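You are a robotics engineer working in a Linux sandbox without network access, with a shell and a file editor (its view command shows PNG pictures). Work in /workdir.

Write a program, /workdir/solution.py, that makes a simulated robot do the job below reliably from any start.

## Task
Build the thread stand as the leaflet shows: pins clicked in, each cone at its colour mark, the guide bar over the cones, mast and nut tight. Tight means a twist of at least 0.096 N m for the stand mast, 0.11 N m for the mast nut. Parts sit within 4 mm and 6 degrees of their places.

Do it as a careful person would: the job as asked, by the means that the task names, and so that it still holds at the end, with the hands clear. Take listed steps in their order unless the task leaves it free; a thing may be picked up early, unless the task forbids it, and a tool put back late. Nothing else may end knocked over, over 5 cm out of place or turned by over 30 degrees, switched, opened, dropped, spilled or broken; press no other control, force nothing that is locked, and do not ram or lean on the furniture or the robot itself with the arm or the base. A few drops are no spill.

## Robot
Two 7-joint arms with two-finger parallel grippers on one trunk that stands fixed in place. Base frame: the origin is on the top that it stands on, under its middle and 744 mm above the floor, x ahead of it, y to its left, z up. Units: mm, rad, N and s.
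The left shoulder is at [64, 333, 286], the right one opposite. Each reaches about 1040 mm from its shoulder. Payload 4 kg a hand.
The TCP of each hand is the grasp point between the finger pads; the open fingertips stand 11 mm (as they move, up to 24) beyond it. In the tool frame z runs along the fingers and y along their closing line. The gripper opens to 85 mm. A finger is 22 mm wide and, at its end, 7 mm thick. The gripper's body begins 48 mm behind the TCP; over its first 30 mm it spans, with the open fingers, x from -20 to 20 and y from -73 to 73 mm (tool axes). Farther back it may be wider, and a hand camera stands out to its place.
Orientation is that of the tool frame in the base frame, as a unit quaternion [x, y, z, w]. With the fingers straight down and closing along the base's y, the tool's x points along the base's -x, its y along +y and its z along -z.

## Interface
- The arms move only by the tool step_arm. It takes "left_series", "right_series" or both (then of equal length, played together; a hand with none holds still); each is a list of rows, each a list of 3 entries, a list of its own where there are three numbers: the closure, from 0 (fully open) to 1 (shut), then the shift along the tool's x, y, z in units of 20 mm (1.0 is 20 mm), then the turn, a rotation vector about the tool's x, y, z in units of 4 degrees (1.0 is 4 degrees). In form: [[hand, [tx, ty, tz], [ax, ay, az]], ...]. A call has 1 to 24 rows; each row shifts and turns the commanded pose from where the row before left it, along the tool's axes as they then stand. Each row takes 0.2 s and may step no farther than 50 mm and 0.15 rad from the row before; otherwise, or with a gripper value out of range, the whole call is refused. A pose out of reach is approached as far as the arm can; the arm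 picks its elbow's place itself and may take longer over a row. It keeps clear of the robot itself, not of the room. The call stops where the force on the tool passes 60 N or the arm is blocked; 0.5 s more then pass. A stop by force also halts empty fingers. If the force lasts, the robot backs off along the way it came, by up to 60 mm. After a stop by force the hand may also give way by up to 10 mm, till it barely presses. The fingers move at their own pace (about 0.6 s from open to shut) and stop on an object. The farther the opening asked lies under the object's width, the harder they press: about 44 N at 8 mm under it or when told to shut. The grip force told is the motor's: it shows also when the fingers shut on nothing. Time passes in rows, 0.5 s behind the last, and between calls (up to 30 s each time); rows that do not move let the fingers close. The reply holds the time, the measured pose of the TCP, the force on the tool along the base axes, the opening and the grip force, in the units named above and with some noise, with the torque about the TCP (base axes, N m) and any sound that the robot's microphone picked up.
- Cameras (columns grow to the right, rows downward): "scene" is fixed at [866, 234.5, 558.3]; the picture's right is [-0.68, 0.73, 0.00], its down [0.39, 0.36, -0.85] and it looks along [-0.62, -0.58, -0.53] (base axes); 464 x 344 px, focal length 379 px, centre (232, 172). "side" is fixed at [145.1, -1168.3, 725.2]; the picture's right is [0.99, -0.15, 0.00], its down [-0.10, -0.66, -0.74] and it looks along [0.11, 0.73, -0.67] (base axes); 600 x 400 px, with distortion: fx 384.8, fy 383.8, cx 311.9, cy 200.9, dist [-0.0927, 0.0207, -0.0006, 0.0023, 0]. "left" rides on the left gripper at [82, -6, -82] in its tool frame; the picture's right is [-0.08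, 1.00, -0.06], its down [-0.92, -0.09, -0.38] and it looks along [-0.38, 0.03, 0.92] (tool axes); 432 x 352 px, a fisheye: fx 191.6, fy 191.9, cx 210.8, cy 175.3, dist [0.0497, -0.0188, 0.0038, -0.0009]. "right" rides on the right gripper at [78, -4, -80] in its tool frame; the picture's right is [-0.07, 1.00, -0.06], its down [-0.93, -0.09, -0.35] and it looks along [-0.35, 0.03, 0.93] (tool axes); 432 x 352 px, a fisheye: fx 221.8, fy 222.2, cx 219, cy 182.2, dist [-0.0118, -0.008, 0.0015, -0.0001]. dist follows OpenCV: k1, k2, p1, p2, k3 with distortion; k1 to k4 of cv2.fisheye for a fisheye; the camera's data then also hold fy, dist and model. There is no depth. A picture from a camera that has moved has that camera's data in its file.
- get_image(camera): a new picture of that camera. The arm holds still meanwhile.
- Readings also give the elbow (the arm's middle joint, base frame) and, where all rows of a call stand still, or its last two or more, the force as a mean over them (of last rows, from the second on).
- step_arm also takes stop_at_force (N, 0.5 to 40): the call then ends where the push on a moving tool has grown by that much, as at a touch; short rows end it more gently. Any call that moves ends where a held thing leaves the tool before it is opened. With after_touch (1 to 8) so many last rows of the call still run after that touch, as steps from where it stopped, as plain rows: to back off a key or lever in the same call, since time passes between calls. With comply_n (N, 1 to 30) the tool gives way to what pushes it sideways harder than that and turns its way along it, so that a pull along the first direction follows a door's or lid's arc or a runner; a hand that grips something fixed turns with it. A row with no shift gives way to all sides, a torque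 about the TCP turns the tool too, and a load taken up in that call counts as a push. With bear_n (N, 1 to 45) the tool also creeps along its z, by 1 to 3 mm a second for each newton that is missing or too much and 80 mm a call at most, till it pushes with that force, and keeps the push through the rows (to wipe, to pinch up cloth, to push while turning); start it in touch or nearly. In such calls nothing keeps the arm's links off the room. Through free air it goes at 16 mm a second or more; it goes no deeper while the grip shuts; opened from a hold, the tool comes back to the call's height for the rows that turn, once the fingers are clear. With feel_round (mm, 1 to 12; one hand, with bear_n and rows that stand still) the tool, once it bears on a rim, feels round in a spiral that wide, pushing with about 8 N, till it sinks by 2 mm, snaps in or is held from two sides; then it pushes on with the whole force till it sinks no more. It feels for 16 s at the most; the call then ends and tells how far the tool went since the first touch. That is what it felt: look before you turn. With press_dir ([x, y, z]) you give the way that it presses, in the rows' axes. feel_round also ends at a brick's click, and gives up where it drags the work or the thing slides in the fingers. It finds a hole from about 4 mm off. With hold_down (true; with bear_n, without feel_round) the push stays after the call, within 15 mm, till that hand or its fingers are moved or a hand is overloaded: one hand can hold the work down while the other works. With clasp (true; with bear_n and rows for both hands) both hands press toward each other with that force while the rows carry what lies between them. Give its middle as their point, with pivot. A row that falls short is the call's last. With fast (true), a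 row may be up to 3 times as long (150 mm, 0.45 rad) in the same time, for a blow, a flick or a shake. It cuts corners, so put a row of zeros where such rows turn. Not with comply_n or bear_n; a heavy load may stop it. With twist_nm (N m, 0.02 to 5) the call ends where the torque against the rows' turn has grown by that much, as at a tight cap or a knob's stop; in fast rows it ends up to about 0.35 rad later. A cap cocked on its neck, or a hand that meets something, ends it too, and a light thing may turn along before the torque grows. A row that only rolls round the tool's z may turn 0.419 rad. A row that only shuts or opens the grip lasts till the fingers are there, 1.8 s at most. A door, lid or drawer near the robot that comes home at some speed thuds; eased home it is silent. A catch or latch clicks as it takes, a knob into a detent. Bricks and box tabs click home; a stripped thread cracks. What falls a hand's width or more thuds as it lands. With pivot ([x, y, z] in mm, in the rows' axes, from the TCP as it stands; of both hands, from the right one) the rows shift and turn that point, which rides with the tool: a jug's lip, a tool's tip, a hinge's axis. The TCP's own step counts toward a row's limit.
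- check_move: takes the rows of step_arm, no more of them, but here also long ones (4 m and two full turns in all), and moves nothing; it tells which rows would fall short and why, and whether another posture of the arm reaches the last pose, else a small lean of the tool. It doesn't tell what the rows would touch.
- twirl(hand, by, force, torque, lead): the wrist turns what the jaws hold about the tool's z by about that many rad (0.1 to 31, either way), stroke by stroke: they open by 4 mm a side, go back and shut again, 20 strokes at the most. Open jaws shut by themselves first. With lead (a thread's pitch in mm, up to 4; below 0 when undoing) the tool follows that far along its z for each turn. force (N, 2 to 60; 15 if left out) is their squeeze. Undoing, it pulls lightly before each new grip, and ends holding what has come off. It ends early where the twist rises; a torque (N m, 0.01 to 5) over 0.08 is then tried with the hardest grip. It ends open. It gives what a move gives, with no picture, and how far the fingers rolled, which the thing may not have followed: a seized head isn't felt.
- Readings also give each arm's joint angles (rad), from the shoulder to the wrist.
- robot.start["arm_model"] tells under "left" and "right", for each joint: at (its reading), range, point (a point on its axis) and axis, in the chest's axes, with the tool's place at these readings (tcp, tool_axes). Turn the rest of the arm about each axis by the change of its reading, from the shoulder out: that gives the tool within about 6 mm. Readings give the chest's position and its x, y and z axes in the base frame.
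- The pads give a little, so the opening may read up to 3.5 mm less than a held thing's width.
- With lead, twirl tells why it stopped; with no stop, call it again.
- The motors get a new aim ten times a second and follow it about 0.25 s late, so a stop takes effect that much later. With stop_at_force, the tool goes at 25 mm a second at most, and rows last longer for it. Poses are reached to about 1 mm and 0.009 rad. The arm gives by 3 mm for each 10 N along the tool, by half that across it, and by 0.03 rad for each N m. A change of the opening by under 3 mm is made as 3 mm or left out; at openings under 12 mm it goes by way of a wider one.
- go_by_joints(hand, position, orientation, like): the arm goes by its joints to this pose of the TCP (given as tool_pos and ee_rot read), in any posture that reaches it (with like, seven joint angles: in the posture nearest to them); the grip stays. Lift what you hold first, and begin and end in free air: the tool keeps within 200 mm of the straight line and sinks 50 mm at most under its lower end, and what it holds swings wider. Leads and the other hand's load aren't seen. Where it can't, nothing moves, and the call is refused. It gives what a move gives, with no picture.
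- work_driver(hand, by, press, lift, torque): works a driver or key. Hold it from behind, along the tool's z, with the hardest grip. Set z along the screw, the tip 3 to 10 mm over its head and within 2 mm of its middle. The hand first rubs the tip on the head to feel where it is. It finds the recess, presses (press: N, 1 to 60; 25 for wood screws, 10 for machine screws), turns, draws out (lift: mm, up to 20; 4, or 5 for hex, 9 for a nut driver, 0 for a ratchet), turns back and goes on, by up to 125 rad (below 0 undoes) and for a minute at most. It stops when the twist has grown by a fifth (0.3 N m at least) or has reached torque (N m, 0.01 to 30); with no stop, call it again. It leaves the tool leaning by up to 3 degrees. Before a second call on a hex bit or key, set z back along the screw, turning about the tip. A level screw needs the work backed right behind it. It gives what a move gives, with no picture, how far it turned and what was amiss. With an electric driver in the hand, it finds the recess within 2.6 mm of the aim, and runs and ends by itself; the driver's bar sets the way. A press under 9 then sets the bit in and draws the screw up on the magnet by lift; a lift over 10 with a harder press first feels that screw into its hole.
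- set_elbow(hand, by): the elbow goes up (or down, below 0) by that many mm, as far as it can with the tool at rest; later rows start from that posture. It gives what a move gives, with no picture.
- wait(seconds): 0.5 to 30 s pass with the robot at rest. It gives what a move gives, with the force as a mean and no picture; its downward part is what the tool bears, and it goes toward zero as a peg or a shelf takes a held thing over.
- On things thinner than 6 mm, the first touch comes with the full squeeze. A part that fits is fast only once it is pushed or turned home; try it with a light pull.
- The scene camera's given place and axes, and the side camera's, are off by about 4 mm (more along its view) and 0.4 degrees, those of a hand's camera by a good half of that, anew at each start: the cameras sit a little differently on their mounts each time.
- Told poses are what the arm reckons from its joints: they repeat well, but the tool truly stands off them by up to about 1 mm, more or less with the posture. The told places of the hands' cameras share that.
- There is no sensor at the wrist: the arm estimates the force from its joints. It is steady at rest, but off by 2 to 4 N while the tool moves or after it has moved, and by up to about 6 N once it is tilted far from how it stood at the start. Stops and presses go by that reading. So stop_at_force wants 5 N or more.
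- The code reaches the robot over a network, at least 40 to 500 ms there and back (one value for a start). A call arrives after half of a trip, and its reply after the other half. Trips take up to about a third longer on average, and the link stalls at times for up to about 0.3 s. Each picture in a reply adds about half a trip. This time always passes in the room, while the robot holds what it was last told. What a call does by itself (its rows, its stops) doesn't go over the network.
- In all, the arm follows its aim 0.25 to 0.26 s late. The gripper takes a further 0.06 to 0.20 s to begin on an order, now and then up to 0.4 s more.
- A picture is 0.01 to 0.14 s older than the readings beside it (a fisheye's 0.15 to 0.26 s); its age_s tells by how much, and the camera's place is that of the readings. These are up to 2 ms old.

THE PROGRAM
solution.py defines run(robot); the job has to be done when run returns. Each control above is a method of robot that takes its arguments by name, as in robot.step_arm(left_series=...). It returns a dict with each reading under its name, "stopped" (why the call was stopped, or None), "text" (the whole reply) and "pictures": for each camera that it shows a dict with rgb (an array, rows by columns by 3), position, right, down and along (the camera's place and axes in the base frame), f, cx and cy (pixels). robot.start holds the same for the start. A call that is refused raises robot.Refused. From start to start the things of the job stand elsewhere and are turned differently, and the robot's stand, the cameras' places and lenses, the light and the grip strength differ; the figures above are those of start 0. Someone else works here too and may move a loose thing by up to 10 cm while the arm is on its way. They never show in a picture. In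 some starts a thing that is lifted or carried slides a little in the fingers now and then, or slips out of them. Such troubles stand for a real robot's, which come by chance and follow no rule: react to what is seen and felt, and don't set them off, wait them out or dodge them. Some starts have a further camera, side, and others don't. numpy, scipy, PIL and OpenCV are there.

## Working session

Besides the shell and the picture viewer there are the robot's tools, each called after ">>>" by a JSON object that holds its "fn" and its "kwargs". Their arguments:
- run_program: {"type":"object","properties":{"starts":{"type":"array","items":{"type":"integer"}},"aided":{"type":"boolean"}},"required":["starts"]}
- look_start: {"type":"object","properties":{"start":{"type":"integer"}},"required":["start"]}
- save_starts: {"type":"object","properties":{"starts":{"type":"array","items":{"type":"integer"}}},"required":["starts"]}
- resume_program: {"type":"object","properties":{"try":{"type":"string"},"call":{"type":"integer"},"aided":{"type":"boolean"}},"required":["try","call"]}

Start 0 reads:
clock: 0.0
left_tool_pos: [368.6, -72.1, 350.8]
left_ee_rot: [0.0, 1.0, 0.0, -0.001]
left_wrist_force: [0.0, 0.0, 0.0]
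left_ft_torque: [0.0, 0.0, 0.0]
left_finger_gap: 85.2
left_finger_force: 0.0
left_joint angles: [0.948, 0.475, 0.063, 1.094, -0.03, 1.574, 2.25]
left_elbow: [176.9, 177.1, 660.0]
right_tool_pos: [418.7, -477.4, 270.6]
right_ee_rot: [-0.001, 1.0, 0.0, 0.001]
right_wrist_force: [0.0, 0.0, 0.0]
right_ft_torque: [0.0, 0.0, 0.0]
right_finger_gap: 85.2
right_finger_force: 0.0
right_joint angles: [0.271, 0.281, 0.859, 1.742, -0.225, 1.222, -2.494]
right_elbow: [178.9, -304.9, 689.0]
chest position: [0.0, -0.1, 285.8]
chest axes: [[1.0, 0.0, 0.0], [0.0, 1.0, 0.0], [0.0, 0.0, 1.0]]
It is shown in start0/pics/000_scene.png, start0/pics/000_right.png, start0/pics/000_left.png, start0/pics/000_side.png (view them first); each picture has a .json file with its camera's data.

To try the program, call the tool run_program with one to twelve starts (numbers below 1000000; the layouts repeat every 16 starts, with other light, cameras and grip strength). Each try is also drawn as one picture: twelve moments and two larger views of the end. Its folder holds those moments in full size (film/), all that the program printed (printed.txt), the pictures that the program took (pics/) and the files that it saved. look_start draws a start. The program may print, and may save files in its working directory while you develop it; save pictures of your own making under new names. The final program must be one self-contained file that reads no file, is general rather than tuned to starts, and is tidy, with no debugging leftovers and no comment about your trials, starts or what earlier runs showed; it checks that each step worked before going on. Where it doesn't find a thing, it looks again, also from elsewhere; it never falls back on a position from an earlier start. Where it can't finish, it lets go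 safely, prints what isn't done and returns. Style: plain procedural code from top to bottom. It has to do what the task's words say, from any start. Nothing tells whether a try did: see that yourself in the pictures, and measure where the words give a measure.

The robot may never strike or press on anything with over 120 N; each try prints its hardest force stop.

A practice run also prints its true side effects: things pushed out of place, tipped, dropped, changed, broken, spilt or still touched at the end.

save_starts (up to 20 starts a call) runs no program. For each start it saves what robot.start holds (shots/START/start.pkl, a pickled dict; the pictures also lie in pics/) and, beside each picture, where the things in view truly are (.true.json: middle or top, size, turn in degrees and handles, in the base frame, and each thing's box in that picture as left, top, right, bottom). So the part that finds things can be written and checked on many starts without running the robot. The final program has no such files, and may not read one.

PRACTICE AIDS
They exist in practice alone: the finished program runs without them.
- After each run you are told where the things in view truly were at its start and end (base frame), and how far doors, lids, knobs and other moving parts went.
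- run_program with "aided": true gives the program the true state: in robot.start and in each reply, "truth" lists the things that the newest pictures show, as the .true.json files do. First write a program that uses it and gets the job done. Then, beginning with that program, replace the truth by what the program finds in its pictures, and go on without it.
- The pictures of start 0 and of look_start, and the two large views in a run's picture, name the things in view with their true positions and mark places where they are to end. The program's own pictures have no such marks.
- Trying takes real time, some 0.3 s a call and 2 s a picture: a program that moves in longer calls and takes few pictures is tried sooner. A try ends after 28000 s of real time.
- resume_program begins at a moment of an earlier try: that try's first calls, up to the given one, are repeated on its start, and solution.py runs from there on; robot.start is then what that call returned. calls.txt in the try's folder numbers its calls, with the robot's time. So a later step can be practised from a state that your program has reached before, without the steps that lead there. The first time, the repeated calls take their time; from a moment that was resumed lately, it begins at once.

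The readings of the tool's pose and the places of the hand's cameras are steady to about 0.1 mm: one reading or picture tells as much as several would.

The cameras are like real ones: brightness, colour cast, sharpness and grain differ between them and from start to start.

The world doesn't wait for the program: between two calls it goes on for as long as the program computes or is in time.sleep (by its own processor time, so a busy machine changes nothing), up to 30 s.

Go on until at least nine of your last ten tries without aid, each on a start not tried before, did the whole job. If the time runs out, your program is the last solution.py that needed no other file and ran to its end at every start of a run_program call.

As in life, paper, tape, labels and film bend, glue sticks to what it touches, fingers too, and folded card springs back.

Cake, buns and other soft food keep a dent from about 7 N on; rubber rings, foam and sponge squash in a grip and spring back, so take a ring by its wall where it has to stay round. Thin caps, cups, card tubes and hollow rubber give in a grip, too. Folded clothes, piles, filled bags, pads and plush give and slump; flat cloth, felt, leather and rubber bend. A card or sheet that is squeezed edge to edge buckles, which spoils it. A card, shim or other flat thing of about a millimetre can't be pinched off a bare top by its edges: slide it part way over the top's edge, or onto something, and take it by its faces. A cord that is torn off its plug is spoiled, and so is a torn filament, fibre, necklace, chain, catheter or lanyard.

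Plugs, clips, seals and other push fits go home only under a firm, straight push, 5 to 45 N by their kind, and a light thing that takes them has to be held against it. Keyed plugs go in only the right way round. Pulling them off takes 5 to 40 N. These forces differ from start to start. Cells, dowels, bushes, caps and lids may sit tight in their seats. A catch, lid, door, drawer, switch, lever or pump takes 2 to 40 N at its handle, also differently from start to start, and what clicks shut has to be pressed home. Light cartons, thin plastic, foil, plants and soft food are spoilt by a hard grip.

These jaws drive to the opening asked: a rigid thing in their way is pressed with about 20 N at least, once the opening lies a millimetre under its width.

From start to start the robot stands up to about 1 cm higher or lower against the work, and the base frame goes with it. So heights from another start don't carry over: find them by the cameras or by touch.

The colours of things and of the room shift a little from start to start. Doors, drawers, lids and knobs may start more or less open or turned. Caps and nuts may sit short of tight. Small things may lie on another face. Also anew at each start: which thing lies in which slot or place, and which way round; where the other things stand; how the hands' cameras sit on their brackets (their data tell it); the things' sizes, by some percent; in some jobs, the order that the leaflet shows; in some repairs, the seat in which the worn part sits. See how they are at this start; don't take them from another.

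```bash
cd /workdir; ls -laR . | head -50; for f in start0/pics/*.json; do echo $f; cat $f; echo; done; nproc; python3 -c "import cv2,scipy,numpy,sys;print(cv2.__version__,scipy.__version__,numpy.__version__,sys.version)"
```

```text
.:
total 16
drwxr-xr-x  4 agent agent 4096 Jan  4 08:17 .
drwxr-xr-x 22 root  root  4096 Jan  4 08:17 ..
drwxr-xr-x  2 agent agent 4096 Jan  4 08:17 pics
drwxr-xr-x  3 agent agent 4096 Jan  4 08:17 start0

./pics:
total 8
drwxr-xr-x 2 agent agent 4096 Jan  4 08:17 .
drwxr-xr-x 4 agent agent 4096 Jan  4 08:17 ..

./start0:
total 12
drwxr-xr-x 3 agent agent 4096 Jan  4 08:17 .
drwxr-xr-x 4 agent agent 4096 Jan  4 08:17 ..
drwxr-xr-x 2 agent agent 4096 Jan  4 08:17 pics

./start0/pics:
total 1076
drwxr-xr-x 2 agent agent   4096 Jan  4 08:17 .
drwxr-xr-x 3 agent agent   4096 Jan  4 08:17 ..
-rw-r--r-- 1 agent agent    272 Jan  1  1970 000_left.json
-rw-r--r-- 1 agent agent 220082 Jan  1  1970 000_left.png
-rw-r--r-- 1 agent agent    273 Jan  1  1970 000_right.json
-rw-r--r-- 1 agent agent 234935 Jan  1  1970 000_right.png
-rw-r--r-- 1 agent agent    194 Jan  1  1970 000_scene.json
-rw-r--r-- 1 agent agent 261717 Jan  1  1970 000_scene.png
-rw-r--r-- 1 agent agent    276 Jan  1  1970 000_side.json
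-rw-r--r-- 1 agent agent 356314 Jan  1  1970 000_side.png
start0/pics/000_left.json
{"position": [287.8, -78.9, 432.8], "right": [0.0757, 0.9953, 0.0613], "down": [0.9216, -0.0934, 0.3767], "along": [0.3806, 0.0279, -0.9243], "f": 191.6, "cx": 210.8, "cy": 175.3, "fy": 191.9, "dist": [0.0497, -0.0188, 0.0038, -0.0009], "model": "fisheye", "age_s": 0.208}
start0/pics/000_right.json
{"position": [340.5, -481.2, 350.4], "right": [0.0713, 0.9956, 0.0617], "down": [0.9324, -0.0885, 0.3505], "along": [0.3544, 0.0325, -0.9345], "f": 221.8, "cx": 219.0, "cy": 182.2, "fy": 222.2, "dist": [-0.0118, -0.008, 0.0015, -0.0001], "model": "fisheye", "age_s": 0.214}
start0/pics/000_scene.json
{"position": [866.0, 234.5, 558.3], "right": [-0.682, 0.7314, 0.0], "down": [0.3905, 0.3641, -0.8455], "along": [-0.6184, -0.5766, -0.5339], "f": 378.6, "cx": 232.0, "cy": 172.0, "age_s": 0.104}
start0/pics/000_side.json
{"position": [145.1, -1168.3, 725.2], "right": [0.9889, -0.1487, 0.0], "down": [-0.0996, -0.6621, -0.7427], "along": [0.1104, 0.7345, -0.6696], "f": 384.8, "cx": 311.9, "cy": 200.9, "fy": 383.8, "dist": [-0.0927, 0.0207, -0.0006, 0.0023, 0], "model": "radial", "age_s": 0.102}
2
4.12.0 1.16.1 2.3.5 3.13.15 (main, Aug  5 2026, 12:25:43) [GCC 15.3.0]
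```

View /workdir/start0/pics/000_scene.png

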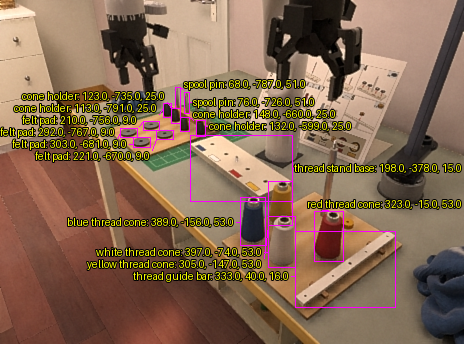

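View /workdir/start0/pics/000_right.png

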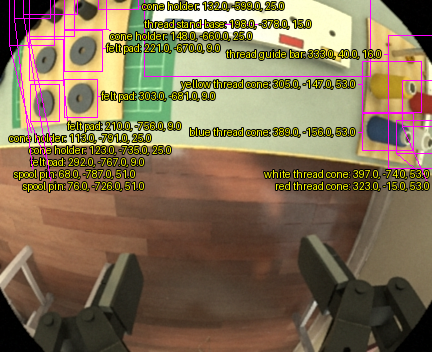

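View /workdir/start0/pics/000_left.png

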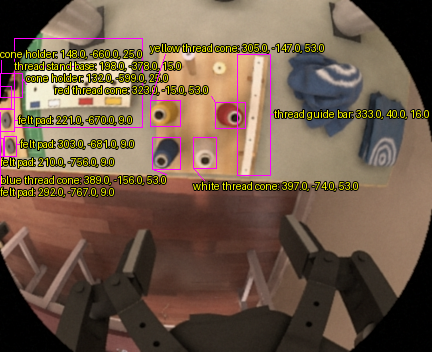

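View /workdir/start0/pics/000_side.png

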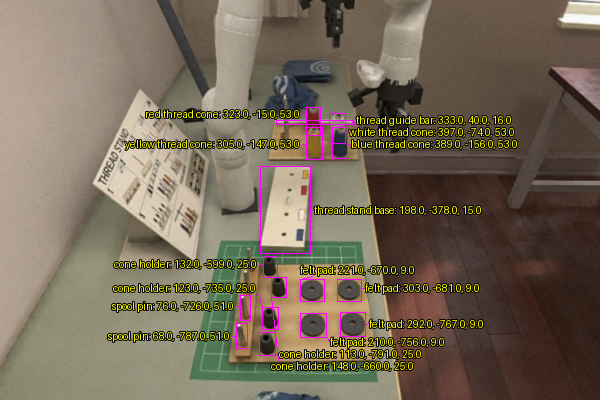

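>>> {"fn": "save_starts", "kwargs": {"starts": [0,1,2,3,4,5,6,7,8,9,10,11,12,13,14,15]}}

```text
shots/0: start.pkl, pics/000_scene.true.json, pics/000_right.true.json, pics/000_left.true.json, pics/000_side.true.json
shots/1: start.pkl, pics/000_scene.true.json, pics/000_right.true.json, pics/000_left.true.json, pics/000_side.true.json
shots/2: start.pkl, pics/000_scene.true.json, pics/000_right.true.json, pics/000_left.true.json, pics/000_side.true.json
shots/3: start.pkl, pics/000_scene.true.json, pics/000_right.true.json, pics/000_left.true.json, pics/000_side.true.json
shots/4: start.pkl, pics/000_scene.true.json, pics/000_right.true.json, pics/000_left.true.json, pics/000_side.true.json
shots/5: start.pkl, pics/000_scene.true.json, pics/000_right.true.json, pics/000_left.true.json, pics/000_side.true.json
shots/6: start.pkl, pics/000_scene.true.json, pics/000_right.true.json, pics/000_left.true.json, pics/000_side.true.json
shots/7: start.pkl, pics/000_scene.true.json, pics/000_right.true.json, pics/000_left.true.json, pics/000_side.true.json
shots/8: start.pkl, pics/000_scene.true.json, pics/000_right.true.json, pics/000_left.true.json, pics/000_side.true.json
shots/9: start.pkl, pics/000_scene.true.json, pics/000_right.true.json, pics/000_left.true.json, pics/000_side.true.json
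shots/10: start.pkl, pics/000_scene.true.json, pics/000_right.true.json, pics/000_left.true.json, pics/000_side.true.json
shots/11: start.pkl, pics/000_scene.true.json, pics/000_right.true.json, pics/000_left.true.json, pics/000_side.true.json
shots/12: start.pkl, pics/000_scene.true.json, pics/000_right.true.json, pics/000_left.true.json, pics/000_side.true.json
shots/13: start.pkl, pics/000_scene.true.json, pics/000_right.true.json, pics/000_left.true.json, pics/000_side.true.json
shots/14: start.pkl, pics/000_scene.true.json, pics/000_right.true.json, pics/000_left.true.json, pics/000_side.true.json
shots/15: start.pkl, pics/000_scene.true.json, pics/000_right.true.json, pics/000_left.true.json, pics/000_side.true.json
```

```bash
cd /workdir; ls -R shots | head -40; cat shots/0/pics/*scene*.true.json
```

```text
shots:
0
1
10
11
12
13
14
15
2
3
4
5
6
7
8
9

shots/0:
pics
start.pkl

shots/0/pics:
000_left.json
000_left.png
000_left.true.json
000_right.json
000_right.png
000_right.true.json
000_scene.json
000_scene.png
000_scene.true.json
000_side.json
000_side.png
000_side.true.json

shots/1:
pics
start.pkl

{"time_s": 0.0, "things": [{"name": "thread stand base", "centre": [198.0, -378.0, 15.0], "size": [327.0, 106.0, 37.0], "yaw": 79.0, "tilt": 0, "foot_top_z": [-4.0, 34.0], "box": [190, 135, 292, 201]}, {"name": "felt pad", "centre": [210.0, -756.0, 9.0], "size": [52.0, 52.0, 9.0], "yaw": -97.0, "tilt": 0, "foot_top_z": [5.0, 14.0], "box": [143, 121, 159, 130]}, {"name": "cone holder", "centre": [113.0, -791.0, 25.0], "size": [32.0, 32.0, 40.0], "yaw": -56.0, "tilt": 0, "foot_top_z": [5.0, 45.0], "box": [163, 103, 171, 117]}, {"name": "blue thread cone", "centre": [389.0, -156.0, 53.0], "size": [52.0, 49.0, 96.0], "yaw": 165.0, "tilt": 0, "foot_top_z": [5.0, 101.0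], "box": [240, 197, 265, 245]}, {"name": "felt pad", "centre": [221.0, -670.0, 9.0], "size": [52.0, 52.0, 9.0], "yaw": -97.0, "tilt": 0, "foot_top_z": [5.0, 14.0], "box": [156, 130, 173, 139]}, {"name": "cone holder", "centre": [123.0, -735.0, 25.0], "size": [32.0, 32.0, 40.0], "yaw": 39.0, "tilt": 0, "foot_top_z": [5.0, 45.0], "box": [171, 108, 180, 123]}, {"name": "white thread cone", "centre": [397.0, -74.0, 53.0], "size": [52.0, 49.0, 96.0], "yaw": 42.0, "tilt": 0, "foot_top_z": [5.0, 101.0], "box": [268, 216, 295, 267]}, {"name": "felt pad", "centre": [292.0, -767.0, 9.0], "size": [52.0, 52.0, 9.0], "yaw": -97.0, "tilt": 0, "foot_top_z": [5.0, 14.0], "box": [120, 128, 137, 137]}, {"name": "cone holder", "centre": [148.0, -660.0, 25.0], "size": [32.0, 32.0, 40.0], "yaw": -100.0, "tilt": 0, "foot_top_z": [5.0, 45.0], "box": [180, 117, 189, 131]}, {"name": "red thread cone", "centre": [323.0, -15.0, 53.0], "size": [52.0, 49.0, 96.0], "yaw": 61.0, "tilt": 0, "foot_top_z": [5.0, 101.0], "box": [314, 211, 343, 261]}, {"name": "felt pad", "centre": [303.0, -681.0, 9.0], "size": [52.0, 52.0, 9.0], "yaw": -97.0, "tilt": 0, "foot_top_z": [5.0, 14.0], "box": [133, 137, 150, 147]}, {"name": "cone holder", "centre": [132.0, -599.0, 25.0], "size": [32.0, 32.0, 40.0], "yaw": 152.0, "tilt": 0, "foot_top_z": [5.0, 45.0], "box": [196, 120, 205, 136]}, {"name": "yellow thread cone", "centre": [305.0, -147.0, 53.0], "size": [52.0, 49.0, 96.0], "yaw": -117.0, "tilt": 0, "foot_top_z": [5.0, 101.0], "box": [268, 181, 292, 225]}, {"name": "thread guide bar", "centre": [333.0, 40.0, 16.0], "size": [275.0, 19.0, 8.0], "yaw": 171.0, "tilt": 0, "foot_top_z": [13.0, 20.0], "box": [295, 231, 395, 307]}, {"name": "spool pin", "centre": [68.0, -787.0, 51.0], "size": [12.0, 12.0, 91.0], "yaw": 146.0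, "tilt": 0, "foot_top_z": [5.0, 96.0], "box": [175, 87, 180, 108]}, {"name": "spool pin", "centre": [76.0, -726.0, 51.0], "size": [12.0, 12.0, 91.0], "yaw": 17.0, "tilt": 0, "foot_top_z": [5.0, 96.0], "box": [184, 92, 189, 113]}]}
```

```bash
cd /workdir; mkdir -p dev; cat > dev/ls.py <<'E'
import json,glob,pickle,sys
for s in range(16):
    T={}
    for f in glob.glob(f'shots/{s}/pics/*.true.json'):
        j=json.load(open(f))
        for t in j['things']:
            T[(t['name'],tuple(t.get('centre',t.get('top',[]))))]=t
    print('---',s)
    for k in sorted(T):
        t=dict(T[k]); t.pop('box');print(*t.values())
E
python3 dev/ls.py > dev/ls.txt; head -120 dev/ls.txt; python3 -c "
import pickle
d=pickle.load(open('shots/0/start.pkl','rb'))
for k,v in d.items():
    if k!='pictures': print(k,v)
print({k:(v if k!='rgb' else v.shape) for k,v in d['pictures']['left'].items()})
"
python3 -c "
from PIL import Image
for c,(w,h) in (('scene',(464,344)),('side',(600,400))):
  M=Image.new('RGB',(w*4,h*4))
  for s in range(16):
    M.paste(Image.open(f'shots/{s}/pics/000_{c}.png'),(s%4*w,s//4*h))
  M.save(f'dev/{c}.png')
Image.open('shots/0/pics/000_side.png').resize((1800,1200),Image.LANCZOS).save('dev/a.png')
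Image.open('shots/0/pics/000_scene.png').resize((464*4,344*4),Image.LANCZOS).save('dev/b.png')
"
```

```text
--- 0
blue thread cone [389.0, -156.0, 53.0] [52.0, 49.0, 96.0] 165.0 0 [5.0, 101.0]
stopped None
text clock: 0.0
left_tool_pos: [368.6, -72.1, 350.8]
left_ee_rot: [0.0, 1.0, 0.0, -0.001]
left_wrist_force: [0.0, 0.0, 0.0]
left_ft_torque: [0.0, 0.0, 0.0]
left_finger_gap: 85.2
left_finger_force: 0.0
left_joint angles: [0.948, 0.475, 0.063, 1.094, -0.03, 1.574, 2.25]
left_elbow: [176.9, 177.1, 660.0]
right_tool_pos: [418.7, -477.4, 270.6]
right_ee_rot: [-0.001, 1.0, 0.0, 0.001]
right_wrist_force: [0.0, 0.0, 0.0]
right_ft_torque: [0.0, 0.0, 0.0]
right_finger_gap: 85.2
right_finger_force: 0.0
right_joint angles: [0.271, 0.281, 0.859, 1.742, -0.225, 1.222, -2.494]
right_elbow: [178.9, -304.9, 689.0]
chest position: [0.0, -0.1, 285.8]
chest axes: [[1.0, 0.0, 0.0], [0.0, 1.0, 0.0], [0.0, 0.0, 1.0]]
clock 0.0
left_tool_pos [368.6, -72.1, 350.8]
left_ee_rot [0.0, 1.0, 0.0, -0.001]
left_wrist_force [0.0, 0.0, 0.0]
left_ft_torque [0.0, 0.0, 0.0]
left_finger_gap 85.2
left_finger_force 0.0
left_joint angles [0.948, 0.475, 0.063, 1.094, -0.03, 1.574, 2.25]
left_elbow [176.9, 177.1, 660.0]
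right_tool_pos [418.7, -477.4, 270.6]
right_ee_rot [-0.001, 1.0, 0.0, 0.001]
right_wrist_force [0.0, 0.0, 0.0]
right_ft_torque [0.0, 0.0, 0.0]
right_finger_gap 85.2
right_finger_force 0.0
right_joint angles [0.271, 0.281, 0.859, 1.742, -0.225, 1.222, -2.494]
right_elbow [178.9, -304.9, 689.0]
chest position [0.0, -0.1, 285.8]
chest axes [[1.0, 0.0, 0.0], [0.0, 1.0, 0.0], [0.0, 0.0, 1.0]]
arm_model {'left': {'at': [0.94806, 0.4749, 0.06318, 1.0945, -0.02967, 1.57394, 2.25025], 'range': [[-3.05433, 3.05433], [-2.19911, 2.19911], [-3.05433, 3.05433], [0.03491, 2.53073], [-3.05433, 3.05433], [-2.04204, 2.04204], [-3.05433, 3.05433]], 'point': [[60.0, 330.0, -128.3], [64.4, 333.1, 0.0], [125.7, 258.7, 187.1], [176.8, 176.6, 374.0], [302.8, 10.3, 374.3], [369.1, -72.2, 374.5], [368.8, -72.3, 207.1]], 'axis': [[0.0, 0.0, -1.0], [0.8122, 0.5833, 0.0], [0.2668, -0.3715, 0.8893], [0.7779, 0.6278, 0.0289], [0.628, -0.7782, 0.0022], [0.7782, 0.628, -0.0007], [-0.0011, 0.0003, -1.0]], 'slides': [False, False, False, False, False, False, False], 'tcp': [368.7, -72.2, 65.0], 'tool_axes': [[-1.0, 0.0005, 0.0011], [0.0005, 1.0, 0.0003], [-0.0011, 0.0003, -1.0]]}, 'right': {'at': [0.2707, 0.2803, 0.85818, 1.74131, -0.22497, 1.22086, -2.49477], 'range': [[-3.05433, 3.05433], [-2.19911, 2.19911], [-3.05433, 3.05433], [0.03491, 2.53073], [-3.05433, 3.05433], [-2.04204, 2.04204], [-3.05433, 3.05433]], 'point': [[60.0, -330.0, -128.3], [61.4, -335.2, 0.0], [119.2, -325.8, 202.2], [178.6, -304.9, 403.0], [338.5, -417.6, 330.6], [418.1, -477.3, 294.4], [418.5, -477.3, 127.0]], 'axis': [[0.0, 0.0, 1.0], [-0.2674, 0.9636, 0.0], [-0.2665, -0.074, -0.961], [0.5259, 0.8244, -0.2093], [-0.7508, 0.5655, 0.3412], [0.6018, 0.7987, 0.0005], [-0.0016, 0.0006, 1.0]], 'slides': [False, False, False, False, False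, False, False], 'tcp': [418.7, -477.4, -15.1], 'tool_axes': [[-1.0, -0.0011, -0.0016], [-0.0011, 1.0, -0.0006], [0.0016, -0.0006, -1.0]]}}
{'position': array([287.8, -78.9, 432.8]), 'right': array([0.0757, 0.9953, 0.0613]), 'down': array([ 0.9216, -0.0934,  0.3767]), 'along': array([ 0.3806,  0.0279, -0.9243]), 'f': 191.6, 'cx': 210.8, 'cy': 175.3, 'fy': 191.9, 'dist': array([ 0.0497, -0.0188,  0.0038, -0.0009]), 'model': 'fisheye', 'age_s': 0.208, 'rgb': (352, 432, 3)}Traceback (most recent call last):
  File "/workdir/dev/ls.py", line 10, in <module>
    t=dict(T[k]); t.pop('box');print(*t.values())
                  ~~~~~^^^^^^^
KeyError: 'box'
```

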